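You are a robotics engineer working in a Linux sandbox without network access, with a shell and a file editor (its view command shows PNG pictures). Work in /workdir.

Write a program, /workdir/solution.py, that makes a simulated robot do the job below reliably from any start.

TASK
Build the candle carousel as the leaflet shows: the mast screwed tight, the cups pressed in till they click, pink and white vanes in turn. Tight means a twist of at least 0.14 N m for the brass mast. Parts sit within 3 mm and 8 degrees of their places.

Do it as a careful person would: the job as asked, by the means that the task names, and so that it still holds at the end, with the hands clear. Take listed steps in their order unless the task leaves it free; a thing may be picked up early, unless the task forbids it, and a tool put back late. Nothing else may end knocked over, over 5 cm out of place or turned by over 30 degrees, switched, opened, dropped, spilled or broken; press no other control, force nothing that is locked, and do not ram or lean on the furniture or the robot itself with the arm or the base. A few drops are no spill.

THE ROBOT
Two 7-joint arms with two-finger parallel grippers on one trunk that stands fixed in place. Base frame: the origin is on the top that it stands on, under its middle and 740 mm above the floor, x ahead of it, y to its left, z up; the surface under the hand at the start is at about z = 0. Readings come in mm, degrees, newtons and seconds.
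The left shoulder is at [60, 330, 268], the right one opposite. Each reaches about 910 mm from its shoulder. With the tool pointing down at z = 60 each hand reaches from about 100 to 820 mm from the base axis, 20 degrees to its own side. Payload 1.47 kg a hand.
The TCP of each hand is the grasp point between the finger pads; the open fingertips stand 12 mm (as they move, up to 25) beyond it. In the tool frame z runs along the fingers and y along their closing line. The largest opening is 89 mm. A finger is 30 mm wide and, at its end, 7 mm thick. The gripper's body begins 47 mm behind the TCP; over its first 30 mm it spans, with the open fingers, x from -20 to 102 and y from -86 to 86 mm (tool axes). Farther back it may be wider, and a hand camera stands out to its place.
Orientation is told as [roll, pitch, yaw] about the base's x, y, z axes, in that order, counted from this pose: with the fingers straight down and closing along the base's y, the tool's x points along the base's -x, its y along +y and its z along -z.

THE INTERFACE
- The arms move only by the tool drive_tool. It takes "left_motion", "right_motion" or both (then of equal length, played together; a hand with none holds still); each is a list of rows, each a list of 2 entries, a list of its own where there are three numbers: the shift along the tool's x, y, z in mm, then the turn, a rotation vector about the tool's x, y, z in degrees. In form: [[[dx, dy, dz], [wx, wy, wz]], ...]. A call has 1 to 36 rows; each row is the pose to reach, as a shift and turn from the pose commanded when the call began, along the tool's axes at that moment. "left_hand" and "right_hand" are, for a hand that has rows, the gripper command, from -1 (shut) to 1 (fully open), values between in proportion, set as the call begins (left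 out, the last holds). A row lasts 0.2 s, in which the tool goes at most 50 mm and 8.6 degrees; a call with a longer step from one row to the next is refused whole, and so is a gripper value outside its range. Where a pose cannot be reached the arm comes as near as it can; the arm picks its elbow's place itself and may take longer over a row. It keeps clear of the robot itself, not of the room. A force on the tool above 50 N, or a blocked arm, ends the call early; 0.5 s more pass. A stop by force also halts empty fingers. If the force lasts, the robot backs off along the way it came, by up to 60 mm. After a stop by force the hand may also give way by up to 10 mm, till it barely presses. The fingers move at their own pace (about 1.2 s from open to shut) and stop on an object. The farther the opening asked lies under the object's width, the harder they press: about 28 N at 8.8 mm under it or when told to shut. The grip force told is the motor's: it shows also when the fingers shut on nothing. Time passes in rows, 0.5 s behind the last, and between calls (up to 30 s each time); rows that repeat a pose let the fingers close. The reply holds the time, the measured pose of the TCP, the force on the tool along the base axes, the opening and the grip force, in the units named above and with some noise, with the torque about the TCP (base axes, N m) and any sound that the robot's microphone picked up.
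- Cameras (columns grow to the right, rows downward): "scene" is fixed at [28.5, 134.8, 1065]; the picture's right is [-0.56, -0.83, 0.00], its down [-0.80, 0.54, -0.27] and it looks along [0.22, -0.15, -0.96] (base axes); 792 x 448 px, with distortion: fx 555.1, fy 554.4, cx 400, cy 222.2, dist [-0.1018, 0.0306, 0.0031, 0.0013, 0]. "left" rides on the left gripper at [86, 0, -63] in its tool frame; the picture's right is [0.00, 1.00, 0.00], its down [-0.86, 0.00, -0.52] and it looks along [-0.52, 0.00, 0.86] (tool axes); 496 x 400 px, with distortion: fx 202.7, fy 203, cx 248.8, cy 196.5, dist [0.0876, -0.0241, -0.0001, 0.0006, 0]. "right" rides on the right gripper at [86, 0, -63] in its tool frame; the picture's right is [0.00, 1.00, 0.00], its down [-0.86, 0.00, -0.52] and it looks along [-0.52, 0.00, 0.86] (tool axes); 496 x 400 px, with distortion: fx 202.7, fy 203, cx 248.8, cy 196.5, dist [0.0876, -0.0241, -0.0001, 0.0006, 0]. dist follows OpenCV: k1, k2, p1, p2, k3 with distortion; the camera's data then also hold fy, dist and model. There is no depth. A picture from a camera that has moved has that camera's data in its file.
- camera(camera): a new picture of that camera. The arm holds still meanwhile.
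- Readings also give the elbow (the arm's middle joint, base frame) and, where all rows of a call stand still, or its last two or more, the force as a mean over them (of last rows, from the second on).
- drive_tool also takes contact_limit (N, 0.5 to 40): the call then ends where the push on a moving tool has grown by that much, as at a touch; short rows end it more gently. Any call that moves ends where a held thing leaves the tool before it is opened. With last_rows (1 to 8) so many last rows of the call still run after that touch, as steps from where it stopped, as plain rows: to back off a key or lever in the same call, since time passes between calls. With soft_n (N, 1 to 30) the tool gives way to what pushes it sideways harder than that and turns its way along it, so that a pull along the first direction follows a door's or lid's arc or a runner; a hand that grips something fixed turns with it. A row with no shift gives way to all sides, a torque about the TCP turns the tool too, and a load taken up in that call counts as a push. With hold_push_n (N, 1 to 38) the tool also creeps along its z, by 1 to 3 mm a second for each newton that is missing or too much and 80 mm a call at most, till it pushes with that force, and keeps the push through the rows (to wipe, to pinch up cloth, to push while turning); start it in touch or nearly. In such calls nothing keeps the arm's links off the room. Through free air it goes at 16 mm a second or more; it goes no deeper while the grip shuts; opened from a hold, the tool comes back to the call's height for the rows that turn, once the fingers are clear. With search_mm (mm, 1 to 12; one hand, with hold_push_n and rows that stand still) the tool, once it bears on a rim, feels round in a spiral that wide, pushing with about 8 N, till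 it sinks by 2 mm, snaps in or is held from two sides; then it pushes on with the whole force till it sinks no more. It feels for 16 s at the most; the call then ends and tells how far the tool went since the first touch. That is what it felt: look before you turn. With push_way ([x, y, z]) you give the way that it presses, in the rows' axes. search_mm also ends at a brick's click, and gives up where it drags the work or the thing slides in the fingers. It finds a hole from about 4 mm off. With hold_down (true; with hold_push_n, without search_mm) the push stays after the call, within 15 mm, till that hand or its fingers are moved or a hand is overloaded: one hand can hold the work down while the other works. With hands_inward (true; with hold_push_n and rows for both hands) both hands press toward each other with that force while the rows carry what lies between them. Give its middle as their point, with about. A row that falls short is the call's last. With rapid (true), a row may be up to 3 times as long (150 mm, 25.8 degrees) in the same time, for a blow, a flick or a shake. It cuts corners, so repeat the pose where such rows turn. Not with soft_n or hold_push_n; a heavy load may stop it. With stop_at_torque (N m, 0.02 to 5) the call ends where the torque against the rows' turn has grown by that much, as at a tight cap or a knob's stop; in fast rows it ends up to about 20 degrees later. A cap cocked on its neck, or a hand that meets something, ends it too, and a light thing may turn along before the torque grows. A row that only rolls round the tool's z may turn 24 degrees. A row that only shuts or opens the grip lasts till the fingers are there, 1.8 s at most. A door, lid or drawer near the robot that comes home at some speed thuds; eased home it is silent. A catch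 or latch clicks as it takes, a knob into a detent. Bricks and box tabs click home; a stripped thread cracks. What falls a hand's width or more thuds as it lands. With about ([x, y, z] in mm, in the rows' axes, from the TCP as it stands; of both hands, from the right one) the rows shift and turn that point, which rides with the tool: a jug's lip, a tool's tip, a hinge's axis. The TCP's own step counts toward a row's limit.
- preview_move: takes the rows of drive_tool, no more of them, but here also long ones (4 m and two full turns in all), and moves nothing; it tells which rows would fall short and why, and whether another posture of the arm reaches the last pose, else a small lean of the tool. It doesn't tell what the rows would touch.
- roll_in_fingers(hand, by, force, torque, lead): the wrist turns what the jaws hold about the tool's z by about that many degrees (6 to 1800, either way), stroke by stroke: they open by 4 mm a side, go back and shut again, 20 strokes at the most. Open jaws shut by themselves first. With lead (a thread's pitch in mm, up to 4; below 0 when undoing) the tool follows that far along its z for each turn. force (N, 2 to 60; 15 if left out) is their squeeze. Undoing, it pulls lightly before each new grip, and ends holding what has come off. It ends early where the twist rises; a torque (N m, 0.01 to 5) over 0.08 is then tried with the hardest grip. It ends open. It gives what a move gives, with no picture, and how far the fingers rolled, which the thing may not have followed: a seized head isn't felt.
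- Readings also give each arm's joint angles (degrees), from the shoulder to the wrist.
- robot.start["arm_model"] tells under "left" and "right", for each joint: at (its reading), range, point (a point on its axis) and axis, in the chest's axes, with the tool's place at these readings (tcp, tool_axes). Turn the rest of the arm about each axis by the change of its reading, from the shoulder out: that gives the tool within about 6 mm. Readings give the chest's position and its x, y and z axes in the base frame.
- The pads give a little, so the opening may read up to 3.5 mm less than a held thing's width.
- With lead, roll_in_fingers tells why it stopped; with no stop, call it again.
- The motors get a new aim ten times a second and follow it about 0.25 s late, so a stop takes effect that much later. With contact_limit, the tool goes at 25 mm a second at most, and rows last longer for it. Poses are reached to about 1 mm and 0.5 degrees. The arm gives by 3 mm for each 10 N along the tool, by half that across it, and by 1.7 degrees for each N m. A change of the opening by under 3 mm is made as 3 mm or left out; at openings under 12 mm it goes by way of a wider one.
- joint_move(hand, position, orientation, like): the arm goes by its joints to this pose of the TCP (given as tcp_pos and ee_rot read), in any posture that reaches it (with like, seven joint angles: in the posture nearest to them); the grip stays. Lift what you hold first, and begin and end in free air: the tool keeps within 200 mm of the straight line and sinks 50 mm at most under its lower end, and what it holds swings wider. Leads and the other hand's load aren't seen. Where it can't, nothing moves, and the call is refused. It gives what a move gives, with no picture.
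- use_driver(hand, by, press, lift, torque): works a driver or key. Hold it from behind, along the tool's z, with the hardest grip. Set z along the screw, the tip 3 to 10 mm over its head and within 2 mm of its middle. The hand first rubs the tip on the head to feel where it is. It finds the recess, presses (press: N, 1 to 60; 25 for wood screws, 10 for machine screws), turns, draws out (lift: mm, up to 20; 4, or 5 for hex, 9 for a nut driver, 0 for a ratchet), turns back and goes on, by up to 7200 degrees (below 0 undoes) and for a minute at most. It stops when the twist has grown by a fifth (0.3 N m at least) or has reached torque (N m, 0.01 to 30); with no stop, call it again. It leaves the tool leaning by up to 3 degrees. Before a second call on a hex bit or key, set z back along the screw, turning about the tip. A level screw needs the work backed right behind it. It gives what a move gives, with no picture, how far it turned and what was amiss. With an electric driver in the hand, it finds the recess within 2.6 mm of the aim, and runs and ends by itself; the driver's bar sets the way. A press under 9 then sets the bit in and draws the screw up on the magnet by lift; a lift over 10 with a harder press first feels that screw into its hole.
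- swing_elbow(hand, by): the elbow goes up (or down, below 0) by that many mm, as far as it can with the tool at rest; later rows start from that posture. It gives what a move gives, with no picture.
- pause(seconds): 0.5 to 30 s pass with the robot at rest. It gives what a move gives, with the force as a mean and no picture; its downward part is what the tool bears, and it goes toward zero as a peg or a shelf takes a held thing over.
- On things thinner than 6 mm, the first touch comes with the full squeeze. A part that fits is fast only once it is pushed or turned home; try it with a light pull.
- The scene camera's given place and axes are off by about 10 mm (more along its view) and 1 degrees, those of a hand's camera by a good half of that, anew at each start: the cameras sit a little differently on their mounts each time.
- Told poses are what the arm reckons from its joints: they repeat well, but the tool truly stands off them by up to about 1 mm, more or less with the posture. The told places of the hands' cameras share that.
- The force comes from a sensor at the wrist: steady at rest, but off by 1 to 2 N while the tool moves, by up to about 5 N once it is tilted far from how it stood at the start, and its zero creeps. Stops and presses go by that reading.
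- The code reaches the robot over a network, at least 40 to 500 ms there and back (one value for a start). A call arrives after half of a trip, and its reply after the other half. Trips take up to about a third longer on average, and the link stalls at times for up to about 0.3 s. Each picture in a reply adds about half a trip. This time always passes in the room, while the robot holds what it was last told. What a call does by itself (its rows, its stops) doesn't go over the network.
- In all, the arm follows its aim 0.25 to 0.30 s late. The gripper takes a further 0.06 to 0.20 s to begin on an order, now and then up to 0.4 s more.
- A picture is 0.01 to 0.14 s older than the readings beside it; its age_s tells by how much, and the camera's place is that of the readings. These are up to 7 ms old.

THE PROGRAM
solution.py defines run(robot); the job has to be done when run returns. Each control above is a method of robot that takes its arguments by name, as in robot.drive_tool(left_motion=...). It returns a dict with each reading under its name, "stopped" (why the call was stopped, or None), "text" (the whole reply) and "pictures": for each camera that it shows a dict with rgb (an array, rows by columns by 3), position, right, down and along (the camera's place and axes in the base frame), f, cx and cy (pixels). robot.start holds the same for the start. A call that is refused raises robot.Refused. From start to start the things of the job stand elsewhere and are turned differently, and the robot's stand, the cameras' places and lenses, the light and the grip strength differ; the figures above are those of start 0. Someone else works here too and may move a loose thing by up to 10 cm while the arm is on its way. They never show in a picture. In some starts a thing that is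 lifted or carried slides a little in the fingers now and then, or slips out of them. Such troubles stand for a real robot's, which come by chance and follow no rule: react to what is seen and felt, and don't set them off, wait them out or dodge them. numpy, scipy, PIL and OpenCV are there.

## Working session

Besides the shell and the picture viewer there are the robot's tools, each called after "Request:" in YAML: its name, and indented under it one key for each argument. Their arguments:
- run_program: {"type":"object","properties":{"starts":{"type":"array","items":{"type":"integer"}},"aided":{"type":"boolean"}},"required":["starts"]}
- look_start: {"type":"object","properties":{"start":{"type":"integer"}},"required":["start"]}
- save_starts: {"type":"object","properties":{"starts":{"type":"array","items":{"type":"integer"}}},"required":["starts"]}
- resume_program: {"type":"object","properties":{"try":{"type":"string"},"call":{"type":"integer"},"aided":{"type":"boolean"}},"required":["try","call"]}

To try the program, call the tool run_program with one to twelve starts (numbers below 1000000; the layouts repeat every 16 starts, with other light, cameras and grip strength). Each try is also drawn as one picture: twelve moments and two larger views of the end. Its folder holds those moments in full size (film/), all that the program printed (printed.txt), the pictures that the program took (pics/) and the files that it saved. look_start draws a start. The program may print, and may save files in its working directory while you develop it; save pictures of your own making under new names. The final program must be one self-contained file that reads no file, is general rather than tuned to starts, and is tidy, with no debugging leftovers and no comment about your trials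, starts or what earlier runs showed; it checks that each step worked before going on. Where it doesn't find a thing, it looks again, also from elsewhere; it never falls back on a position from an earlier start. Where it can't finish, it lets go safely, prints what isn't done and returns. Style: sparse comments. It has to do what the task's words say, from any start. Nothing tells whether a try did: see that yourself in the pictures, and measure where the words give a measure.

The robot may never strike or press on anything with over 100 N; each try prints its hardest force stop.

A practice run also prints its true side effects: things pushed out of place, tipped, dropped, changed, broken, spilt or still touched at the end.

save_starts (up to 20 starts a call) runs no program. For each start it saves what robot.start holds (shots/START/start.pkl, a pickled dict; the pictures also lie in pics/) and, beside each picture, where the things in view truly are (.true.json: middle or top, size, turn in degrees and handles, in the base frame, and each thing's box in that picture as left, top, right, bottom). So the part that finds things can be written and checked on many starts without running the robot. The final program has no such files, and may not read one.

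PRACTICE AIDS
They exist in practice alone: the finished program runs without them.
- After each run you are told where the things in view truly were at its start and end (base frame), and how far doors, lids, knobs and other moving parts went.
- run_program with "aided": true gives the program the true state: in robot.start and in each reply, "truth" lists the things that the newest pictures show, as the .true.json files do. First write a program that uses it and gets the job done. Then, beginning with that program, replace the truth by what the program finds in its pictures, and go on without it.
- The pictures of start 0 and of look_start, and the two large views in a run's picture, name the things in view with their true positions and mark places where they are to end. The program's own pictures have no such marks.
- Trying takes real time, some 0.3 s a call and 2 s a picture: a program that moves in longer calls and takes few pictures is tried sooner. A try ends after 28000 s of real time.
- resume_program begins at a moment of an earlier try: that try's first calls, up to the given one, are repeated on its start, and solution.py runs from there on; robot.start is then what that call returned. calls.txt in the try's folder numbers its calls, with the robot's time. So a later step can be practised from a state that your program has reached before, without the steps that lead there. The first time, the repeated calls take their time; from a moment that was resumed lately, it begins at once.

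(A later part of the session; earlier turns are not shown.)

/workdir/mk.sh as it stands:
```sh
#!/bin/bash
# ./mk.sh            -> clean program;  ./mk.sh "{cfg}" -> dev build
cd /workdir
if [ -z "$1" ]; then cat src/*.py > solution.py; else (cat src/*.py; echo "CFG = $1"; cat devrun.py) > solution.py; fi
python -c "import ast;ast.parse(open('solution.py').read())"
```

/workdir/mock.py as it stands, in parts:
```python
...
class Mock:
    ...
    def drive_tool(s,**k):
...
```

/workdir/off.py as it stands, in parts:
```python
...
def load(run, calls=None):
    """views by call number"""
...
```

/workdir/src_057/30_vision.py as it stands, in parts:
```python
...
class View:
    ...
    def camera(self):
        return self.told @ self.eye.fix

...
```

Request:
run_program:
  starts: [117,118,119,122]

```text
start 117: the program ran to its end; ended at 1686 s after 936 calls; force stops 0; side effects: none; picture: runs/059_start117/film.png
truly, at the start (base frame, mm): carousel base middle [357.0, 45.0, 17.0], turned -90.0 degrees; toadstool deck middle [452.0, 319.0, 28.0], turned -91.0 degrees; red chime candle middle [350.0, 342.0, 39.0], turned -91.0 degrees; red chime candle middle [350.0, 302.0, 39.0], turned -91.0 degrees; red chime candle middle [349.0, 262.0, 39.0], turned -91.0 degrees; red chime candle middle [349.0, 222.0, 39.0], turned -91.0 degrees; rotor hub middle [300.0, -313.0, 46.0], turned 96.0 degrees; pink vane middle [498.0, -173.0, 31.0], turned -93.0 degrees; white vane middle [313.0, -103.0, 14.0], turned 166.0 degrees; pink vane middle [528.0, -379.0, 12.0], turned -72.0 degrees; white vane middle [152.0, -158.0, 8.0], turned -162.0 degrees; pink vane middle [506.0, -37.0, 8.0], turned 38.0 degrees; white vane middle [578.0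, -304.0, 8.0], turned 17.0 degrees; brass mast middle [457.0, 231.0, 92.0], turned -91.0 degrees; brass candle cup middle [208.0, 105.0, 13.0], turned -72.0 degrees; brass candle cup middle [224.0, -59.0, 13.0], turned 83.0 degrees
truly, at the end (base frame, mm): carousel base middle [357.0, 45.0, 17.0], turned -91.0 degrees; toadstool deck middle [357.0, 45.0, 68.0], turned -165.0 degrees; red chime candle middle [399.0, 86.0, 62.0], turned 140.0 degrees; red chime candle middle [317.0, 87.0, 62.0], turned -105.0 degrees; red chime candle middle [397.0, 4.0, 62.0], turned 10.0 degrees; red chime candle middle [315.0, 5.0, 62.0], turned -75.0 degrees; rotor hub middle [357.0, 46.0, 192.0], turned -1.0 degrees; pink vane middle [417.0, 46.0, 204.0], turned -1.0 degrees; white vane middle [387.0, 98.0, 202.0], turned 59.0 degrees; pink vane middle [327.0, 99.0, 201.0], turned 119.0 degrees; white vane middle [296.0, 47.0, 202.0], turned 179.0 degrees; pink vane middle [325.0, -6.0, 204.0], turned -121.0 degrees; white vane middle [386.0, -6.0, 205.0], turned -61.0 degrees; brass mast middle [357.0, 45.0, 102.0], turned -123.0 degrees; brass candle cup middle [399.0, 86.0, 26.0], turned -135.0 degrees; brass candle cup middle [315.0, 5.0, 26.0], turned -166.0 degrees
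The carousel is built.
calls 936 pics 170 cpu 163 left 0

start 118: the program ran to its end; ended at 1914 s after 1025 calls; force stops 0; side effects: none; picture: runs/059_start118/film.png
truly, at the start (base frame, mm): carousel base middle [362.0, 33.0, 17.0], turned -87.0 degrees; toadstool deck middle [444.0, 311.0, 28.0], turned -89.0 degrees; red chime candle middle [342.0, 331.0, 39.0], turned -89.0 degrees; red chime candle middle [343.0, 291.0, 39.0], turned -89.0 degrees; red chime candle middle [344.0, 251.0, 39.0], turned -89.0 degrees; red chime candle middle [344.0, 211.0, 39.0], turned -89.0 degrees; rotor hub middle [199.0, -251.0, 34.0], turned -175.0 degrees; pink vane middle [326.0, -202.0, 24.0], turned -136.0 degrees; white vane middle [483.0, -320.0, 14.0], turned -56.0 degrees; pink vane middle [241.0, -6.0, 8.0], turned 82.0 degrees; white vane middle [205.0, -128.0, 14.0], turned 161.0 degrees; pink vane middle [312.0, -355.0, 18.0], turned -17.0 degrees; white vane middle [501.0, -19.0, 8.0], turned 79.0 degrees; brass mast middle [452.0, 223.0, 92.0], turned -89.0 degrees; brass candle cup middle [248.0, 432.0, 13.0], turned 147.0 degrees; brass candle cup middle [182.0, 89.0, 13.0], turned 166.0 degrees
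truly, at the end (base frame, mm): carousel base middle [360.0, 33.0, 17.0], turned -95.0 degrees; toadstool deck middle [360.0, 34.0, 68.0], turned -170.0 degrees; red chime candle middle [397.0, -11.0, 62.0], turned -20.0 degrees; red chime candle middle [323.0, 78.0, 62.0], turned -131.0 degrees; red chime candle middle [316.0, -3.0, 62.0], turned -144.0 degrees; rotor hub middle [361.0, 34.0, 192.0], turned -154.0 degrees; pink vane middle [416.0, 60.0, 201.0], turned 26.0 degrees; white vane middle [411.0, -1.0, 201.0], turned -35.0 degrees; pink vane middle [357.0, -27.0, 203.0], turned -94.0 degrees; white vane middle [307.0, 7.0, 205.0], turned -154.0 degrees; pink vane middle [311.0, 68.0, 205.0], turned 146.0 degrees; white vane middle [366.0, 94.0, 203.0], turned 86.0 degrees; brass mast middle [360.0, 33.0, 102.0], turned 32.0 degrees; brass candle cup middle [323.0, 78.0, 26.0], turned -110.0 degrees; brass candle cup middle [397.0, -11.0, 26.0], turned 144.0 degrees; brass candle cup middle [405.0, 70.0, 26.0], turned -36.0 degrees
The carousel is built.
calls 1025 pics 177 cpu 206 left 0

start 119: the program ran to its end; ended at 1987 s after 1094 calls; force stops 0; side effects: none; picture: runs/059_start119/film.png
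truly, at the start (base frame, mm): carousel base middle [348.0, -89.0, 17.0], turned -85.0 degrees; toadstool deck middle [451.0, 224.0, 28.0], turned -84.0 degrees; red chime candle middle [347.0, 235.0, 39.0], turned -84.0 degrees; red chime candle middle [352.0, 195.0, 39.0], turned -84.0 degrees; red chime candle middle [356.0, 156.0, 39.0], turned -84.0 degrees; red chime candle middle [360.0, 116.0, 39.0], turned -84.0 degrees; rotor hub middle [206.0, -267.0, 46.0], turned -51.0 degrees; pink vane middle [500.0, -150.0, 8.0], turned 6.0 degrees; white vane middle [510.0, 5.0, 8.0], turned 52.0 degrees; pink vane middle [537.0, -338.0, 8.0], turned -145.0 degrees; white vane middle [205.0, -418.0, 21.0], turned -58.0 degrees; pink vane middle [350.0, -451.0, 17.0], turned 74.0 degrees; white vane middle [380.0, -290.0, 24.0], turned -9.0 degrees; brass mast middle [466.0, 137.0, 92.0], turned -84.0 degrees; brass candle cup middle [215.0, -86.0, 13.0], turned -32.0 degrees; brass candle cup middle [218.0, 158.0, 13.0], turned 10.0 degrees
truly, at the end (base frame, mm): carousel base middle [349.0, -90.0, 17.0], turned -92.0 degrees; toadstool deck middle [349.0, -90.0, 68.0], turned 168.0 degrees; red chime candle middle [309.0, -48.0, 62.0], turned 139.0 degrees; red chime candle middle [389.0, -132.0, 62.0], turned 13.0 degrees; red chime candle middle [391.0, -51.0, 62.0], turned 137.0 degrees; red chime candle middle [306.0, -130.0, 62.0], turned -54.0 degrees; rotor hub middle [350.0, -90.0, 192.0], turned -35.0 degrees; pink vane middle [399.0, -125.0, 202.0], turned -35.0 degrees; white vane middle [301.0, -55.0, 205.0], turned 145.0 degrees; pink vane middle [355.0, -30.0, 202.0], turned 85.0 degrees; white vane middle [405.0, -64.0, 201.0], turned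 25.0 degrees; pink vane middle [295.0, -115.0, 205.0], turned -155.0 degrees; white vane middle [345.0, -150.0, 204.0], turned -95.0 degrees; brass mast middle [349.0, -90.0, 102.0], turned 130.0 degrees; brass candle cup middle [306.0, -130.0, 26.0], turned 134.0 degrees; brass candle cup middle [391.0, -50.0, 26.0], turned 106.0 degrees
Setback: the fingers did not close on the cup.
The carousel is built.
calls 1094 pics 193 cpu 196 left 0

start 122: the program ran to its end; ended at 2268 s after 1107 calls; force stops 0; side effects: none; picture: runs/059_start122/film.png
truly, at the start (base frame, mm): carousel base middle [354.0, 135.0, 17.0], turned -91.0 degrees; toadstool deck middle [448.0, 402.0, 28.0], turned -88.0 degrees; red chime candle middle [346.0, 420.0, 39.0], turned -88.0 degrees; red chime candle middle [347.0, 380.0, 39.0], turned -88.0 degrees; red chime candle middle [349.0, 340.0, 39.0], turned -88.0 degrees; red chime candle middle [350.0, 300.0, 39.0], turned -88.0 degrees; pink vane middle [481.0, 146.0, 8.0], turned -122.0 degrees; white vane middle [467.0, -43.0, 24.0], turned 172.0 degrees; pink vane middle [510.0, -151.0, 17.0], turned 174.0 degrees; white vane middle [353.0, -56.0, 24.0], turned 76.0 degrees; pink vane middle [477.0, 59.0, 8.0], turned -136.0 degrees; white vane middle [351.0, -195.0, 16.0], turned -168.0 degrees; brass mast middle [458.0, 314.0, 92.0], turned -88.0 degrees; brass candle cup middle [345.0, 522.0, 13.0], turned -34.0 degrees; brass candle cup middle [146.0, 469.0, 13.0], turned -163.0 degrees; brass candle cup middle [209.0, 352.0, 13.0], turned 86.0 degrees
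truly, at the end (base frame, mm): carousel base middle [355.0, 138.0, 17.0], turned -116.0 degrees; toadstool deck middle [355.0, 138.0, 68.0], turned -132.0 degrees; red chime candle middle [336.0, 193.0, 62.0], turned 21.0 degrees; red chime candle middle [374.0, 83.0, 62.0], turned -154.0 degrees; red chime candle middle [410.0, 156.0, 62.0], turned -5.0 degrees; red chime candle middle [300.0, 119.0, 62.0], turned -141.0 degrees; rotor hub middle [356.0, 137.0, 192.0], turned -12.0 degrees; pink vane middle [337.0, 195.0, 204.0], turned 108.0 degrees; white vane middle [396.0, 183.0, 202.0], turned 48.0 degrees; pink vane middle [315.0, 93.0, 204.0], turned -132.0 degrees; white vane middle [375.0, 80.0, 202.0], turned -72.0 degrees; pink vane middle [415.0, 125.0, 201.0], turned -12.0 degrees; white vane middle [297.0, 150.0, 205.0], turned 168.0 degrees; brass mast middle [355.0, 138.0, 102.0], turned 125.0 degrees; brass candle cup middle [336.0, 192.0, 26.0], turned -117.0 degrees; brass candle cup middle [300.0, 119.0, 26.0], turned -9.0 degrees
Setback: the pink vane has to be taken afresh.
The carousel is built.
calls 1107 pics 196 cpu 232 left 0
```

```bash
cd /workdir; for s in 117 118 119 122; do echo == $s; grep -h "leant\|TROUBLE\|READY\|REFUSED" runs/059_start$s/trace.txt | cut -c1-200; grep -c TIGHT runs/059_start$s/trace.txt; grep TIGHT runs/059_start$s/trace.txt | awk '$5<-2 || $7<-2' | cut -c1-150; done; grep -n -B22 -A4 "did not close" runs/059_start119/trace.txt | cut -c1-200
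```

```text
== 117
@@ READY rose [ 0.1 -0.2 29.9] from take
@@ READY rose [-0.5  0.3 30.4] from check
2
== 118
@@ READY rose [ 0.4 -0.4 29.8] from take
@@ READY rose [-0.2  0.3 29.5] from close_views
@@ READY rose [-0.5 -0.1 29.1] from close_views
@@ READY rose [ 0.   0.5 29.8] from close_views
0
== 119
@@ READY rose [ 0.  -0.5 30. ] from take
@@ READY rose [-0.1 -0.3 29.7] from check
@@ READY rose [-0.3  0.2 29.7] from close_views
!! TROUBLE in take the fingers did not close on the cup
@@ READY rose [234.9 577.9 350.7] from survey
@@ READY rose [-0.3 -0.3 59.7] from close_views
1
== 122
@@ READY rose [ 0.1  0.2 30.4] from take
@@ READY rose [-0.5  0.5 29.9] from check
@@ READY rose [ 0.3  0.  30.1] from close_views
@@ READY rose [ 0.4  0.  59.9] from close_views
@@ READY rose [ 0.3 -0.2 29.4] from close_views
!! TROUBLE in step the pink vane has to be taken afresh
2
329-# 261 L drive 2 left_ha=1.0 t569 [ 388.5 -132.9  129.7] [  0   0 163] F [-0.5 -0.7 -0.3] g 88.5
330-@@ READY rose [-0.3  0.2 29.7] from close_views
331-# 262 L drive 7  t572 [ 388.1 -132.5  339.6] [  0   0 163] F [-0.6 -0.7 -0.2] g 88.5
332-# 263 L joint 0  t574 [208.2 -60.6 376.4] [ -4   5 170] F [-0.5 -0.5 -0.2] g 88.5
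333-# 264 L joint 0  t575 [ 97.7  64.7 339.7] [  0   0 180] F [-0.6 -0.9 -0.1] g 88.5
334-# 265 L drive 7  t578 [ 97.5  64.  113.4] [  0   0 180] F [-0.6 -0.6 -0.1] g 88.5
335-# 266 cam l 46
336-# 267 L drive 10  t580 [103.6  70.8 112.8] [   0    0 -120] F [-0.8 -0.6  0. ] g 88.5
337-# 268 cam l 47
338-   track cup@[95.4 72.6 13.1] t0 y11 q0.78 True 
339-   best_pick cup@[95.4 72.6 13.1] t0 y11 q0.78 choice(4.0 left grasp(w19.4 z[-0. -0. -1.] y[-1.  -0.3  0. ]) tilt0 q[ 82 -16   0 171   0  25  18])
340->> take cup@[95.4 72.6 13.1] t0 y11 q0.78 choice(4.0 left grasp(w19.4 z[-0. -0. -1.] y[-1.  -0.3  0. ]) tilt0 q[ 82 -16   0 171   0  25  18]) 
341-# 269 L drive 2 left_ha=-0.32 t584 [103.6  70.7 112.7] [   0    0 -120] F [-0.7 -0.8  0. ] g 30.0
342-# 270 L drive 10  t587 [ 99.   71.4 105.5] [  0   0 178] F [-0.6 -0.6  0. ] g 30.0
343-# 271 L drive 10  t590 [95.9 72.9 99.7] [  0   0 116] F [-0.5 -0.8  0. ] g 30.0
344-# 272 cam l 48
345-   track cup@[95.1 72.4 12.7] t0 y11 q0.80 True 
346-# 273 L drive 4 contact=5 t592 [95.4 72.  73.5] [  0   0 116] F [-0.6 -0.8  0.2] g 30.0
347-# 274 L drive 2 contact=5 t593 [95.1 72.3 71.4] [  0   0 116] F [-0.7 -0.8  0. ] g 30.0
348-# 275 L drive 2 contact=5 t594 [95.2 72.  69.3] [  0   0 116] F [-0.7 -0.7  0.1] g 30.0
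349-# 276 L drive 8 contact=4 t596 [94.7 72.7 39.3] [  0   0 116] F [-0.5 -0.8  0.1] g 30.0
350-# 277 L drive 3 left_ha=-1.0 t598 [94.8 72.6 39.3] [  0   0 116] F [-0.6 -0.8  0.2] g 0.0
351:!! TROUBLE in take the fingers did not close on the cup
352->> recover
353-# 278 L drive 2 left_ha=-0.32 t600 [94.8 72.7 39.3] [  0   0 116] F [-0.5 -0.8  0. ] g 30.0
354-# 279 L drive 7 contact=8 t602 [94.9 72.2 69. ] [  0   0 116] F [-0.6 -0.6  0.1] g 30.0
355-==== step at call 279 mount a cup cpu 58
```

```bash
cd /workdir && sed -n 355,470p runs/059_start119/trace.txt | grep -v "^#" | cut -c1-220; grep -n "left_ha=-1.0\|right_h=-1.0" runs/059_start119/trace.txt | cut -c1-160 | head -12; cat pics.py
```

```text
==== step at call 279 mount a cup cpu 58
>> survey
@@ READY rose [234.9 577.9 350.7] from survey
   track base@[348.2 -89.8  17.5] t0 y43 q0.89 True 
   in_place candle [-0. -0.  0.] [-0.  0.  0.] True
   in_place candle [-0. -0.  0.] [-0.  0.  0.] True
   in_place candle [0. 0. 0.] [ 0.  0. -0.] True
   in_place candle [0. 0. 0.] [ 0.  0. -0.] True
   found base:0.89 mast:0.77 deck:0.62 cup:0.85 cup:0.82 vane:0.61 cand:0.89 hub:0.92 cup:0.72 cup:0.66 cand:0.76 cand:0.74 cand:0.67 cand:0.67 pink:0.89 pink:0.89 pink:0.84 whit:0.89 whit:0.87 whit:0.84
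   best_pick cup@[103.7 -25.4  12.2] t52 y-6 q0.66 choice(8.2 left grasp(w19.4 z[-0.5 -0.5 -0.7] y[ 0.7 -0.7 -0. ]) tilt15 q[ 79  11   0 138  13  44 124])
   track cup@[103.3 -25.8  11.4] t48 y-4 q0.67 True 
   best_pick cup@[103.3 -25.8  11.4] t48 y-4 q0.67 choice(7.8 right grasp(w19.4 z[-0.4 -0.6 -0.7] y[ 0.9 -0.5  0. ]) tilt4 q[ 81  -9   0 165   9  24   9])
>> take cup@[103.3 -25.8  11.4] t48 y-4 q0.67 choice(7.8 right grasp(w19.4 z[-0.4 -0.6 -0.7] y[ 0.9 -0.5  0. ]) tilt4 q[ 81  -9   0 165   9  24   9]) 
   track cup@[103.4 -26.   11.7] t47 y-4 q0.66 True 
   grip [-0.  -0.   0.9] [ 0.  0. -0.] chg 1.4/0.0 q0.47 
>> put right choice(1.0 right  tilt48 q[ 41  49   0  77  -1 101  -2])
   grip [-0.2 -0.   0.7] [-0.  0.  0.] chg 0.2/0.0 q0.39 
   track base@[347.3 -91.2  17.5] t0 y44 q0.70 True 
   grip [-0.2 -0.3  0.7] [-0.  0.  0.] chg 0.3/0.0 q0.24 
   track base@[347.2 -91.4  17.5] t0 y44 q0.66 True 
97:# 88 R drive 3 right_h=-1.0 t168 [465.3 136.9 134.7] [0 0 1] F [0.2 0.6 0.2] g 8.0
150:# 125 R drive 3 right_h=-1.0 t330 [353.2 -82.8  55.9] [   0  -38 -121] F [ 1.  -0.2  0.2] g 24.0
186:# 154 L drive 3 left_ha=-1.0 t389 [457.5 227.2  40. ] [   0  -41 -159] F [-0.2  0.1  0.2] g 58.0
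243:# 197 L drive 3 left_ha=-1.0 t467 [214.7 -85.6  39.1] [  0   0 111] F [-0.5 -0.3  0. ] g 18.8
293:# 234 L drive 3 left_ha=-1.0 t527 [217.7 158.2  38.7] [  0   0 -65] F [-0.8 -0.4  0.4] g 18.5
350:# 277 L drive 3 left_ha=-1.0 t598 [94.8 72.6 39.3] [  0   0 116] F [-0.6 -0.8  0.2] g 0.0
453:# 364 R drive 3 right_h=-1.0 t751 [ 99.9 -38.   41.1] [  -4   -2 -114] F [0.  0.5 0.1] g 19.2
521:# 416 L drive 3 left_ha=-1.0 t844 [104.7 155.3  42.8] [  0 -25  98] F [-0.3 -1.8  0.6] g 18.8
575:# 457 R drive 3 right_h=-1.0 t917 [360.1 115.8  70.2] [   0    0 -137] F [-0.1  0.4  0.2] g 12.8
628:# 495 R drive 3 right_h=-1.0 t978 [354.8 155.   70.1] [   0    0 -134] F [-0.1  0.1  0. ] g 12.8
685:# 538 R drive 3 right_h=-1.0 t1047 [350.4 195.8  70.5] [   0    0 -129] F [0.2 0.1 0.2] g 12.8
748:# 587 R drive 3 right_h=-1.0 t1125 [347.9 235.1  70. ] [  0   0 -60] F [-0.1  0.1  0.1] g 12.8
import cv2,glob,json,sys,numpy as np
d=glob.glob('runs/'+sys.argv[1]+'*')[0]; a,b=int(sys.argv[2]),int(sys.argv[3]); w=int(sys.argv[4]) if len(sys.argv)>4 else 200
fs=sorted(glob.glob(d+'/pics/*.png'),key=lambda f:int(f.split('/')[-1].split('_')[0])); t=[]
for f in fs:
    k=int(f.split('/')[-1].split('_')[0])
    if a<=k<=b and 'scene' not in f:
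        c=cv2.resize(cv2.imread(f)[100:330,128:368],(w,w*23//24),interpolation=cv2.INTER_AREA); cv2.putText(c,f"{k}{f.split('_')[-1][0]}",(4,18),0,0.5,(0,255,255),2); t.append(c)
n=1600//w
while len(t)%n: t.append(t[0]*0)
cv2.imwrite('v/a.png',np.vstack([np.hstack(t[i:i+n]) for i in range(0,len(t),n)]))
```

```bash
cd /workdir && python - <<'E'
import pickle,numpy as np
np.set_printoptions(suppress=True,precision=1)
S=pickle.load(open('runs/059_start119/states.pkl','rb'))
last=None
for k in S:
    c=[(t[1][:3,3].round().tolist(), round(float(np.degrees(np.arccos(np.clip(t[1][2,2],-1,1))))), t[3]) for t in S[k]['things'] if t[0]=='cup']
    if c!=last and (k=='end' or k<460): print(k,c)
    last=c
E
python pics.py 059_start119 46 66 260
```

```text
2 []
65 [([215.0, -86.0, -0.0], 0, None), ([218.0, 158.0, -0.0], 0, None), ([106.0, 159.0, 1.0], 0, None), ([95.0, 73.0, -0.0], 0, None)]
200 [([215.0, -85.0, 71.0], 0, None), ([218.0, 158.0, -0.0], 0, None), ([106.0, 159.0, 1.0], 0, None), ([95.0, 73.0, -0.0], 0, None)]
220 [([309.0, -48.0, 13.0], 0, 0), ([218.0, 158.0, -0.0], 0, None), ([106.0, 159.0, 1.0], 0, None), ([95.0, 73.0, -0.0], 0, None)]
237 [([309.0, -48.0, 13.0], 0, 0), ([217.0, 159.0, 71.0], 0, None), ([106.0, 159.0, 1.0], 0, None), ([95.0, 73.0, -0.0], 0, None)]
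259 [([309.0, -47.0, 13.0], 0, 0), ([388.0, -132.0, 13.0], 0, 0), ([106.0, 159.0, 1.0], 0, None), ([95.0, 73.0, -0.0], 0, None)]
279 [([309.0, -47.0, 13.0], 0, 0), ([388.0, -132.0, 13.0], 0, 0), ([106.0, 159.0, 1.0], 0, None), ([95.0, 72.0, -0.0], 0, None)]
337 [([308.0, -48.0, 13.0], 0, 0), ([388.0, -132.0, 13.0], 0, 0), ([104.0, 159.0, -2.0], 0, None), ([108.0, -16.0, 4.0], 52, None)]
367 [([308.0, -48.0, 13.0], 0, 0), ([388.0, -132.0, 13.0], 0, 0), ([104.0, 159.0, -2.0], 0, None), ([107.0, -17.0, 73.0], 46, None)]
396 [([306.0, -50.0, 13.0], 0, 0), ([386.0, -134.0, 13.0], 0, 0), ([104.0, 159.0, -2.0], 0, None), ([388.0, -52.0, 13.0], 0, 0)]
419 [([306.0, -50.0, 13.0], 0, 0), ([386.0, -134.0, 13.0], 0, 0), ([104.0, 159.0, 71.0], 0, None), ([388.0, -52.0, 13.0], 0, 0)]
435 [([310.0, -46.0, 13.0], 0, 0), ([388.0, -132.0, 13.0], 0, 0), ([307.0, -128.0, 13.0], 0, 0), ([392.0, -50.0, 13.0], 0, 0)]
end [([309.0, -49.0, 13.0], 0, 0), ([388.0, -132.0, 13.0], 0, 0), ([306.0, -131.0, 13.0], 0, 0), ([391.0, -51.0, 13.0], 0, 0)]
```

View /workdir/v/a.png

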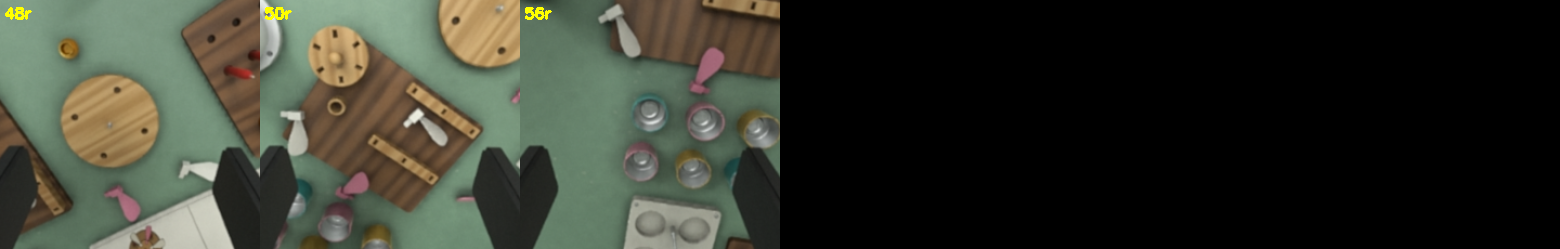

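```bash
cd /workdir && python pics.py 059_start119 265 362 260
```

```text
(no output)
```

View /workdir/v/a.png

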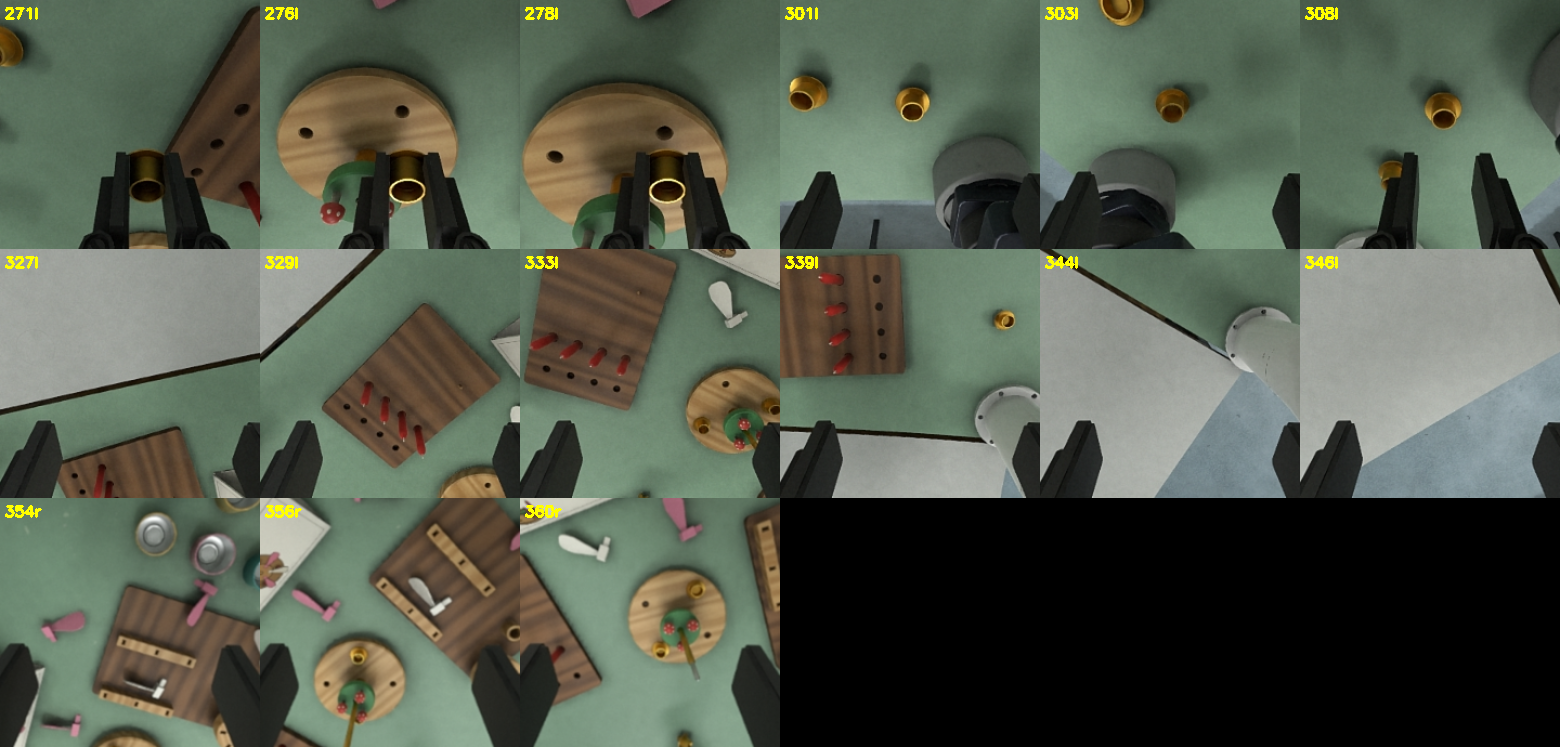

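```bash
cd /workdir && cat > solution.py <<'E'
STILL=[[0,0,0],[0,0,0]]
def show(robot):
    r=robot.camera(camera='left')
    print([(t['name'],t['centre'],t.get('tilt')) for t in r.get('truth') or [] if 'cup' in t['name']])
def run(robot):
    print(robot.start['left_tcp_pos'],robot.start['left_finger_gap'])
    show(robot)
    r=robot.drive_tool(left_motion=[STILL]*3,left_hand=-1); print(r['left_finger_gap'],r['left_wrist_force'],r['text'][-300:])
    show(robot)
E
sed -n 274,279p runs/059_start119/calls.txt
```

```text
274 593.0 s drive_tool
275 594.0 s drive_tool
276 596.4 s drive_tool
277 598.0 s drive_tool
278 599.7 s drive_tool
279 601.9 s drive_tool
```

Request:
resume_program:
  try: "059_start119"
  call: 276
  aided: true

```text
start 119: the program ran to its end; ended at 599 s after 3 calls; force stops 0; side effects: none; picture: runs/060_start119/film.png
truly, at the start (base frame, mm): carousel base middle [348.0, -89.0, 17.0], turned -85.0 degrees; toadstool deck middle [451.0, 224.0, 28.0], turned -84.0 degrees; red chime candle middle [347.0, 235.0, 39.0], turned -84.0 degrees; red chime candle middle [352.0, 195.0, 39.0], turned -84.0 degrees; red chime candle middle [356.0, 156.0, 39.0], turned -84.0 degrees; red chime candle middle [360.0, 116.0, 39.0], turned -84.0 degrees; rotor hub middle [206.0, -267.0, 46.0], turned -51.0 degrees; pink vane middle [500.0, -150.0, 8.0], turned 6.0 degrees; white vane middle [510.0, 5.0, 8.0], turned 52.0 degrees; pink vane middle [537.0, -338.0, 8.0], turned -145.0 degrees; white vane middle [205.0, -418.0, 21.0], turned -58.0 degrees; pink vane middle [350.0, -451.0, 17.0], turned 74.0 degrees; white vane middle [380.0, -290.0, 24.0], turned -9.0 degrees; brass mast middle [466.0, 137.0, 92.0],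 turned -84.0 degrees; brass candle cup middle [215.0, -86.0, 13.0], turned -32.0 degrees; brass candle cup middle [218.0, 158.0, 13.0], turned 10.0 degrees
truly, at the end (base frame, mm): carousel base middle [349.0, -90.0, 17.0], turned -92.0 degrees; toadstool deck middle [349.0, -90.0, 68.0], turned 168.0 degrees; red chime candle middle [347.0, 235.0, 39.0], turned -84.0 degrees; red chime candle middle [352.0, 195.0, 39.0], turned -84.0 degrees; red chime candle middle [356.0, 155.0, 39.0], turned -84.0 degrees; red chime candle middle [360.0, 116.0, 39.0], turned -84.0 degrees; rotor hub middle [206.0, -267.0, 46.0], turned -51.0 degrees; pink vane middle [500.0, -150.0, 8.0], turned 6.0 degrees; white vane middle [510.0, 5.0, 8.0], turned 52.0 degrees; pink vane middle [537.0, -338.0, 8.0], turned -145.0 degrees; white vane middle [205.0, -418.0, 21.0], turned -58.0 degrees; pink vane middle [350.0, -451.0, 17.0], turned 74.0 degrees; white vane middle [380.0, -290.0, 24.0], turned -9.0 degrees; brass mast middle [349.0, -90.0, 102.0], turned 130.0 degrees; brass candle cup middle [105.0, 158.0, 13.0], turned -154.0 degrees; brass candle cup middle [103.0, -26.0, 12.0], turned 132.0 degrees
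[94.7, 72.6, 39.2] 30.0
[('brass candle cup', [105.0, 158.0, 13.0], 0), ('brass candle cup', [103.0, -26.0, 12.0], 46)]
0.0 [-0.6, -0.7, 0.1] inger_gap: 40.5
right_grasp_force: 0.0
right_joint angles: [-46.7, -9.2, -2.9, 95.2, -0.3, 93.8, -39.6]
right_elbow: [61.2, -335.0, 566.1]
left joints allow a turn about the tool's z of: [60.0, -180.0]
chest position: [-0.0, 0.0, 268.1]
chest axes: [[1.0, 0.0, 0.0], [0.0, 1.0, 0.0], [0.0, 0.0, 1.0]]
[('brass candle cup', [105.0, 158.0, 13.0], 0), ('brass candle cup', [103.0, -26.0, 12.0], 46)]
```

```bash
cd /workdir && cat > solution.py <<'E'
def show(robot):
    r=robot.camera(camera='left')
    print([(t['name'],t['centre'],t.get('tilt')) for t in r.get('truth') or [] if 'cup' in t['name']])
def run(robot):
    print(robot.start['left_tcp_pos'],robot.start['left_finger_gap'])
    show(robot)
    for k in range(6):
        r=robot.drive_tool(left_motion=[[[0,0,2.5],[0,0,0]],[[0,0,5],[0,0,0]]],contact_limit=4); print(r['left_tcp_pos'],r['left_wrist_force'])
        show(robot)
E
```

```text
(no output)
```

Request:
resume_program:
  try: "059_start119"
  call: 275
  aided: true

```text
start 119: the program ran to its end; ended at 602 s after 13 calls; force stops 0; side effects: none; picture: runs/061_start119/film.png
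truly, at the start (base frame, mm): carousel base middle [348.0, -89.0, 17.0], turned -85.0 degrees; toadstool deck middle [451.0, 224.0, 28.0], turned -84.0 degrees; red chime candle middle [347.0, 235.0, 39.0], turned -84.0 degrees; red chime candle middle [352.0, 195.0, 39.0], turned -84.0 degrees; red chime candle middle [356.0, 156.0, 39.0], turned -84.0 degrees; red chime candle middle [360.0, 116.0, 39.0], turned -84.0 degrees; rotor hub middle [206.0, -267.0, 46.0], turned -51.0 degrees; pink vane middle [500.0, -150.0, 8.0], turned 6.0 degrees; white vane middle [510.0, 5.0, 8.0], turned 52.0 degrees; pink vane middle [537.0, -338.0, 8.0], turned -145.0 degrees; white vane middle [205.0, -418.0, 21.0], turned -58.0 degrees; pink vane middle [350.0, -451.0, 17.0], turned 74.0 degrees; white vane middle [380.0, -290.0, 24.0], turned -9.0 degrees; brass mast middle [466.0, 137.0, 92.0], turned -84.0 degrees; brass candle cup middle [215.0, -86.0, 13.0], turned -32.0 degrees; brass candle cup middle [218.0, 158.0, 13.0], turned 10.0 degrees
truly, at the end (base frame, mm): carousel base middle [349.0, -90.0, 17.0], turned -92.0 degrees; toadstool deck middle [349.0, -90.0, 68.0], turned 168.0 degrees; red chime candle middle [347.0, 235.0, 39.0], turned -84.0 degrees; red chime candle middle [352.0, 195.0, 39.0], turned -84.0 degrees; red chime candle middle [356.0, 155.0, 39.0], turned -84.0 degrees; red chime candle middle [360.0, 116.0, 39.0], turned -84.0 degrees; rotor hub middle [206.0, -267.0, 46.0], turned -51.0 degrees; pink vane middle [500.0, -150.0, 8.0], turned 6.0 degrees; white vane middle [510.0, 5.0, 8.0], turned 52.0 degrees; pink vane middle [537.0, -338.0, 8.0], turned -145.0 degrees; white vane middle [205.0, -418.0, 21.0], turned -58.0 degrees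; pink vane middle [350.0, -451.0, 17.0], turned 74.0 degrees; white vane middle [380.0, -290.0, 24.0], turned -9.0 degrees; brass mast middle [349.0, -90.0, 102.0], turned 130.0 degrees; brass candle cup middle [105.0, 158.0, 13.0], turned -154.0 degrees; brass candle cup middle [103.0, -26.0, 12.0], turned 132.0 degrees
[95.2, 72.2, 69.3] 30.0
[('brass candle cup', [105.0, 158.0, 13.0], 0), ('brass candle cup', [103.0, -26.0, 12.0], 46)]
[95.3, 72.9, 63.7] [-0.5, -0.7, 0.0]
[('brass candle cup', [105.0, 158.0, 13.0], 0), ('brass candle cup', [103.0, -26.0, 12.0], 46)]
[94.3, 73.0, 59.3] [-0.6, -0.9, 0.1]
[('brass candle cup', [105.0, 158.0, 13.0], 0), ('brass candle cup', [103.0, -26.0, 12.0], 46)]
[94.5, 72.6, 53.5] [-0.6, -0.8, 0.2]
[('brass candle cup', [105.0, 158.0, 13.0], 0), ('brass candle cup', [103.0, -26.0, 12.0], 46)]
[94.4, 72.1, 49.1] [-0.4, -0.7, 0.3]
[('brass candle cup', [105.0, 158.0, 13.0], 0), ('brass candle cup', [103.0, -26.0, 12.0], 46)]
[94.9, 72.6, 44.1] [-0.5, -0.7, 0.2]
[('brass candle cup', [105.0, 158.0, 13.0], 0), ('brass candle cup', [103.0, -26.0, 12.0], 46)]
[94.9, 72.5, 39.4] [-0.5, -0.9, 0.2]
[('brass candle cup', [105.0, 158.0, 13.0], 0), ('brass candle cup', [103.0, -26.0, 12.0], 46)]
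```

```bash
cd /workdir && ./mk.sh "{}"
```

```text
(no output)
```

Request:
run_program:
  starts: [116,120,121,123,124,125]

```text
start 116: the program ran to its end; ended at 2481 s after 1283 calls; force stops 0; side effects: none; picture: runs/062_start116/film.png
truly, at the start (base frame, mm): carousel base middle [357.0, -55.0, 17.0], turned -90.0 degrees; toadstool deck middle [272.0, 320.0, 16.0], turned -57.0 degrees; red chime candle middle [331.0, 237.0, 39.0], turned -90.0 degrees; red chime candle middle [331.0, 197.0, 39.0], turned -90.0 degrees; red chime candle middle [331.0, 157.0, 39.0], turned -90.0 degrees; red chime candle middle [331.0, 117.0, 39.0], turned -90.0 degrees; rotor hub middle [298.0, -306.0, 46.0], turned 75.0 degrees; pink vane middle [478.0, -332.0, 16.0], turned 92.0 degrees; white vane middle [483.0, -71.0, 8.0], turned 86.0 degrees; pink vane middle [342.0, -201.0, 22.0], turned 49.0 degrees; white vane middle [470.0, -255.0, 15.0], turned -32.0 degrees; pink vane middle [241.0, -461.0, 12.0], turned 177.0 degrees; white vane middle [241.0, -132.0, 15.0], turned 6.0 degrees; brass mast middle [439.0, 127.0, 92.0], turned -90.0 degrees; brass candle cup middle [225.0, 33.0, 13.0], turned 110.0 degrees; brass candle cup middle [189.0, -117.0, 13.0], turned -2.0 degrees
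truly, at the end (base frame, mm): carousel base middle [358.0, -55.0, 17.0], turned -90.0 degrees; toadstool deck middle [358.0, -55.0, 68.0], turned -150.0 degrees; red chime candle middle [317.0, -96.0, 62.0], turned -161.0 degrees; red chime candle middle [317.0, -14.0, 62.0], turned 108.0 degrees; rotor hub middle [358.0, -56.0, 192.0], turned 88.0 degrees; pink vane middle [360.0, 5.0, 205.0], turned 88.0 degrees; white vane middle [483.0, -69.0, 8.0], turned 85.0 degrees; pink vane middle [305.0, -85.0, 203.0], turned -152.0 degrees; white vane middle [356.0, -116.0, 201.0], turned -92.0 degrees; pink vane middle [410.0, -88.0, 201.0], turned -32.0 degrees; white vane middle [307.0, -24.0, 205.0], turned 148.0 degrees; brass candle cup middle [399.0, -96.0, 26.0], turned 20.0 degrees; brass candle cup middle [317.0, -96.0, 26.0], turned 123.0 degrees; brass candle cup middle [317.0, -14.0, 26.0], turned 17.0 degrees; gold votive tin middle [357.0, -618.0, 17.0], turned -90.0 degrees; pink votive tin middle [267.0, -618.0, 17.0], turned -90.0 degrees
Setback: the fingers did not close on the cup.
Setback: no pink vane is found where it can be taken.
Setback: no pink vane is found where it can be taken.
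Setback: no pink vane is found where it can be taken.
Setback: no pink vane is found where it can be taken.
Setback: no pink vane is found where it can be taken.
Setback: no pink vane is found where it can be taken.
Setback: no pink vane is found where it can be taken.
Not done: mount a white vane, look the carousel over.
calls 1283 pics 252 cpu 602 left 2

start 120: the program ran to its end; ended at 1978 s after 976 calls; force stops 0; side effects: none; picture: runs/062_start120/film.png
truly, at the start (base frame, mm): carousel base middle [380.0, 212.0, 17.0], turned -104.0 degrees; toadstool deck middle [420.0, 502.0, 28.0], turned -89.0 degrees; red chime candle middle [318.0, 521.0, 39.0], turned -89.0 degrees; red chime candle middle [319.0, 481.0, 39.0], turned -89.0 degrees; red chime candle middle [320.0, 441.0, 39.0], turned -89.0 degrees; red chime candle middle [321.0, 401.0, 39.0], turned -89.0 degrees; pink vane middle [522.0, -120.0, 12.0], turned -55.0 degrees; white vane middle [397.0, -13.0, 24.0], turned -98.0 degrees; pink vane middle [317.0, 127.0, 12.0], turned 13.0 degrees; white vane middle [212.0, 51.0, 17.0], turned -62.0 degrees; pink vane middle [319.0, -93.0, 24.0], turned 123.0 degrees; white vane middle [596.0, -8.0, 8.0], turned -34.0 degrees; brass mast middle [428.0, 414.0, 92.0], turned -89.0 degrees; brass candle cup middle [192.0, 279.0, 13.0], turned -85.0 degrees; brass candle cup middle [177.0, 462.0, 13.0], turned -155.0 degrees; brass candle cup middle [171.0, 519.0, 13.0], turned -162.0 degrees
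truly, at the end (base frame, mm): carousel base middle [379.0, 213.0, 17.0], turned -174.0 degrees; toadstool deck middle [379.0, 213.0, 68.0], turned -171.0 degrees; red chime candle middle [334.0, 249.0, 62.0], turned -115.0 degrees; red chime candle middle [343.0, 168.0, 62.0], turned 27.0 degrees; red chime candle middle [416.0, 259.0, 62.0], turned -150.0 degrees; red chime candle middle [425.0, 177.0, 62.0], turned 87.0 degrees; rotor hub middle [379.0, 213.0, 192.0], turned -95.0 degrees; pink vane middle [384.0, 274.0, 203.0], turned 86.0 degrees; white vane middle [434.0, 239.0, 203.0], turned 25.0 degrees; pink vane middle [324.0, 188.0, 203.0], turned -156.0 degrees; white vane middle [374.0, 153.0, 203.0], turned -95.0 degrees; pink vane middle [428.0, 178.0, 203.0], turned -36.0 degrees; white vane middle [330.0, 248.0, 203.0], turned 145.0 degrees; brass mast middle [379.0, 213.0, 102.0], turned 37.0 degrees; brass candle cup middle [425.0, 177.0, 26.0], turned -111.0 degrees; brass candle cup middle [343.0, 168.0, 26.0], turned 38.0 degrees
The carousel is built.
calls 976 pics 171 cpu 251 left 0

start 121: the program ran to its end; ended at 1893 s after 970 calls; force stops 0; side effects: none; picture: runs/062_start121/film.png
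truly, at the start (base frame, mm): carousel base middle [359.0, 252.0, 17.0], turned -84.0 degrees; toadstool deck middle [176.0, 459.0, 16.0], turned 48.0 degrees; red chime candle middle [352.0, 566.0, 39.0], turned -92.0 degrees; red chime candle middle [351.0, 526.0, 39.0], turned -92.0 degrees; red chime candle middle [349.0, 486.0, 39.0], turned -92.0 degrees; red chime candle middle [348.0, 446.0, 39.0], turned -92.0 degrees; rotor hub middle [127.0, 37.0, 46.0], turned 60.0 degrees; pink vane middle [583.0, -83.0, 8.0], turned -63.0 degrees; white vane middle [282.0, -116.0, 12.0], turned 156.0 degrees; pink vane middle [178.0, -90.0, 24.0], turned 160.0 degrees; white vane middle [191.0, 228.0, 12.0], turned -111.0 degrees; pink vane middle [277.0, -42.0, 24.0], turned 179.0 degrees; white vane middle [433.0, -110.0, 12.0], turned -111.0 degrees; brass mast middle [457.0, 453.0, 92.0], turned -92.0 degrees; brass candle cup middle [203.0, 368.0, 13.0], turned -64.0 degrees; brass candle cup middle [174.0, 619.0, 13.0], turned -93.0 degrees
truly, at the end (base frame, mm): carousel base middle [358.0, 253.0, 17.0], turned -113.0 degrees; toadstool deck middle [358.0, 253.0, 68.0], turned -67.0 degrees; red chime candle middle [304.0, 231.0, 62.0], turned 179.0 degrees; red chime candle middle [336.0, 307.0, 62.0], turned 148.0 degrees; red chime candle middle [380.0, 200.0, 62.0], turned 56.0 degrees; red chime candle middle [412.0, 275.0, 62.0], turned 173.0 degrees; rotor hub middle [358.0, 253.0, 192.0], turned 180.0 degrees; pink vane middle [297.0, 252.0, 201.0], turned -180.0 degrees; white vane middle [418.0, 253.0, 205.0], turned 0.0 degrees; pink vane middle [387.0, 200.0, 203.0], turned -60.0 degrees; white vane middle [327.0, 201.0, 201.0], turned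 -120.0 degrees; pink vane middle [388.0, 305.0, 205.0], turned 60.0 degrees; white vane middle [327.0, 305.0, 203.0], turned 121.0 degrees; brass candle cup middle [412.0, 275.0, 26.0], turned -46.0 degrees; brass candle cup middle [305.0, 231.0, 26.0], turned -54.0 degrees; brass candle cup middle [336.0, 307.0, 26.0], turned 173.0 degrees
The carousel is built.
calls 969 pics 175 cpu 258 left 0

start 123: the program ran to its end; ended at 2476 s after 1376 calls; force stops 0; side effects: none; picture: runs/062_start123/film.png
truly, at the start (base frame, mm): carousel base middle [331.0, -81.0, 17.0], turned -94.0 degrees; toadstool deck middle [453.0, 181.0, 28.0], turned -86.0 degrees; red chime candle middle [350.0, 197.0, 39.0], turned -86.0 degrees; red chime candle middle [352.0, 157.0, 39.0], turned -86.0 degrees; red chime candle middle [355.0, 117.0, 39.0], turned -86.0 degrees; red chime candle middle [357.0, 77.0, 39.0], turned -86.0 degrees; rotor hub middle [292.0, -313.0, 46.0], turned 74.0 degrees; pink vane middle [514.0, -350.0, 17.0], turned -177.0 degrees; white vane middle [485.0, -135.0, 8.0], turned 17.0 degrees; pink vane middle [424.0, -337.0, 31.0], turned -90.0 degrees; white vane middle [496.0, -240.0, 15.0], turned 167.0 degrees; pink vane middle [302.0, -410.0, 16.0], turned -98.0 degrees; white vane middle [208.0, -292.0, 8.0], turned 60.0 degrees; brass mast middle [464.0, 94.0, 92.0], turned -86.0 degrees; brass candle cup middle [203.0, 168.0, 13.0], turned 102.0 degrees; brass candle cup middle [204.0, 74.0, 13.0], turned 79.0 degrees
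truly, at the end (base frame, mm): carousel base middle [332.0, -76.0, 17.0], turned -101.0 degrees; toadstool deck middle [331.0, -77.0, 68.0], turned 169.0 degrees; red chime candle middle [380.0, -44.0, 62.0], turned -26.0 degrees; red chime candle middle [284.0, -109.0, 62.0], turned -69.0 degrees; red chime candle middle [299.0, -28.0, 62.0], turned -171.0 degrees; red chime candle middle [364.0, -124.0, 62.0], turned 13.0 degrees; rotor hub middle [331.0, -76.0, 192.0], turned -130.0 degrees; pink vane middle [271.0, -65.0, 201.0], turned 170.0 degrees; white vane middle [292.0, -122.0, 203.0], turned -130.0 degrees; pink vane middle [370.0, -29.0, 203.0], turned 50.0 degrees; white vane middle [310.0, -19.0, 201.0], turned 110.0 degrees; pink vane middle [351.0, -133.0, 205.0], turned -70.0 degrees; white vane middle [390.0, -86.0, 205.0], turned -10.0 degrees; brass mast middle [332.0, -76.0, 102.0], turned -123.0 degrees; brass candle cup middle [299.0, -28.0, 26.0], turned -25.0 degrees; brass candle cup middle [380.0, -44.0, 26.0], turned 78.0 degrees
Setback: the mast left the fingers.
Setback: the deck does not go in.
Setback: the hub is not where it was.
Setback: the white vane left the fingers.
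Setback: the white vane has to be taken afresh.
The carousel is built.
calls 1376 pics 254 cpu 327 left 0

start 124: the program ran to its end; ended at 1784 s after 976 calls; force stops 0; side effects: none; picture: runs/062_start124/film.png
truly, at the start (base frame, mm): carousel base middle [381.0, -48.0, 17.0], turned -105.0 degrees; toadstool deck middle [254.0, 329.0, 16.0], turned -50.0 degrees; red chime candle middle [331.0, 237.0, 39.0], turned -90.0 degrees; red chime candle middle [331.0, 197.0, 39.0], turned -90.0 degrees; red chime candle middle [331.0, 157.0, 39.0], turned -90.0 degrees; red chime candle middle [331.0, 117.0, 39.0], turned -90.0 degrees; rotor hub middle [263.0, -354.0, 46.0], turned -110.0 degrees; pink vane middle [442.0, -219.0, 35.0], turned 51.0 degrees; white vane middle [384.0, -150.0, 15.0], turned 1.0 degrees; pink vane middle [435.0, -438.0, 12.0], turned -98.0 degrees; white vane middle [182.0, -195.0, 16.0], turned 142.0 degrees; pink vane middle [333.0, -251.0, 24.0], turned 25.0 degrees; white vane middle [551.0, -329.0, 8.0], turned 42.0 degrees; brass mast middle [439.0, 127.0, 92.0], turned -90.0 degrees; brass candle cup middle [183.0, 128.0, 13.0], turned 67.0 degrees; brass candle cup middle [218.0, -52.0, 13.0], turned -138.0 degrees
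truly, at the end (base frame, mm): carousel base middle [380.0, -48.0, 17.0], turned -108.0 degrees; toadstool deck middle [380.0, -48.0, 68.0], turned -77.0 degrees; red chime candle middle [432.0, -22.0, 62.0], turned 96.0 degrees; red chime candle middle [328.0, -74.0, 62.0], turned 170.0 degrees; red chime candle middle [354.0, 4.0, 62.0], turned 53.0 degrees; red chime candle middle [406.0, -99.0, 62.0], turned 40.0 degrees; rotor hub middle [380.0, -47.0, 192.0], turned -36.0 degrees; pink vane middle [372.0, -107.0, 204.0], turned -96.0 degrees; white vane middle [385.0, 13.0, 202.0], turned 84.0 degrees; pink vane middle [330.0, -11.0, 201.0], turned 144.0 degrees; white vane middle [324.0, -72.0, 202.0], turned -156.0 degrees; pink vane middle [435.0, -22.0, 204.0], turned 24.0 degrees; white vane middle [428.0, -82.0, 205.0], turned -36.0 degrees; brass mast middle [380.0, -48.0, 102.0], turned -135.0 degrees; brass candle cup middle [407.0, -99.0, 26.0], turned -152.0 degrees; brass candle cup middle [328.0, -74.0, 26.0], turned 117.0 degrees
The carousel is built.
calls 976 pics 173 cpu 212 left 0

start 125: the program ran to its end; ended at 2149 s after 1158 calls; force stops 0; side effects: none; picture: runs/062_start125/film.png
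truly, at the start (base frame, mm): carousel base middle [275.0, 117.0, 17.0], turned 90.0 degrees; toadstool deck middle [402.0, 374.0, 28.0], turned -98.0 degrees; red chime candle middle [304.0, 410.0, 39.0], turned -98.0 degrees; red chime candle middle [298.0, 370.0, 39.0], turned -98.0 degrees; red chime candle middle [293.0, 331.0, 39.0], turned -98.0 degrees; red chime candle middle [287.0, 291.0, 39.0], turned -98.0 degrees; rotor hub middle [196.0, -154.0, 46.0], turned -103.0 degrees; pink vane middle [419.0, -15.0, 24.0], turned 10.0 degrees; white vane middle [248.0, -35.0, 24.0], turned 101.0 degrees; pink vane middle [105.0, -19.0, 8.0], turned 165.0 degrees; white vane middle [404.0, -149.0, 24.0], turned 1.0 degrees; pink vane middle [308.0, -212.0, 16.0], turned -126.0 degrees; white vane middle [502.0, -203.0, 8.0], turned -14.0 degrees; brass mast middle [395.0, 286.0, 92.0], turned -98.0 degrees; brass candle cup middle [228.0, 533.0, 13.0], turned -143.0 degrees; brass candle cup middle [100.0, 132.0, 13.0], turned 117.0 degrees
truly, at the end (base frame, mm): carousel base middle [275.0, 120.0, 17.0], turned 57.0 degrees; toadstool deck middle [274.0, 120.0, 68.0], turned 177.0 degrees; red chime candle middle [262.0, 177.0, 62.0], turned 0.0 degrees; red chime candle middle [218.0, 108.0, 62.0], turned 177.0 degrees; red chime candle middle [287.0, 63.0, 62.0], turned -155.0 degrees; rotor hub middle [274.0, 121.0, 192.0], turned 101.0 degrees; pink vane middle [229.0, 81.0, 204.0], turned -139.0 degrees; white vane middle [320.0, 161.0, 203.0], turned 41.0 degrees; pink vane middle [331.0, 102.0, 205.0], turned -19.0 degrees; white vane middle [217.0, 140.0, 202.0], turned 162.0 degrees; pink vane middle [262.0, 181.0, 201.0], turned 101.0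 degrees; white vane middle [286.0, 62.0, 205.0], turned -79.0 degrees; brass mast middle [275.0, 120.0, 102.0], turned -64.0 degrees; brass candle cup middle [218.0, 108.0, 26.0], turned 101.0 degrees; brass candle cup middle [262.0, 177.0, 26.0], turned -63.0 degrees; brass candle cup middle [287.0, 64.0, 26.0], turned 1.0 degrees
Setback: the cup has to be taken afresh.
Setback: the white vane left the fingers.
Setback: the left arm fell short.
The carousel is built.
calls 1158 pics 207 cpu 338 left 0
```

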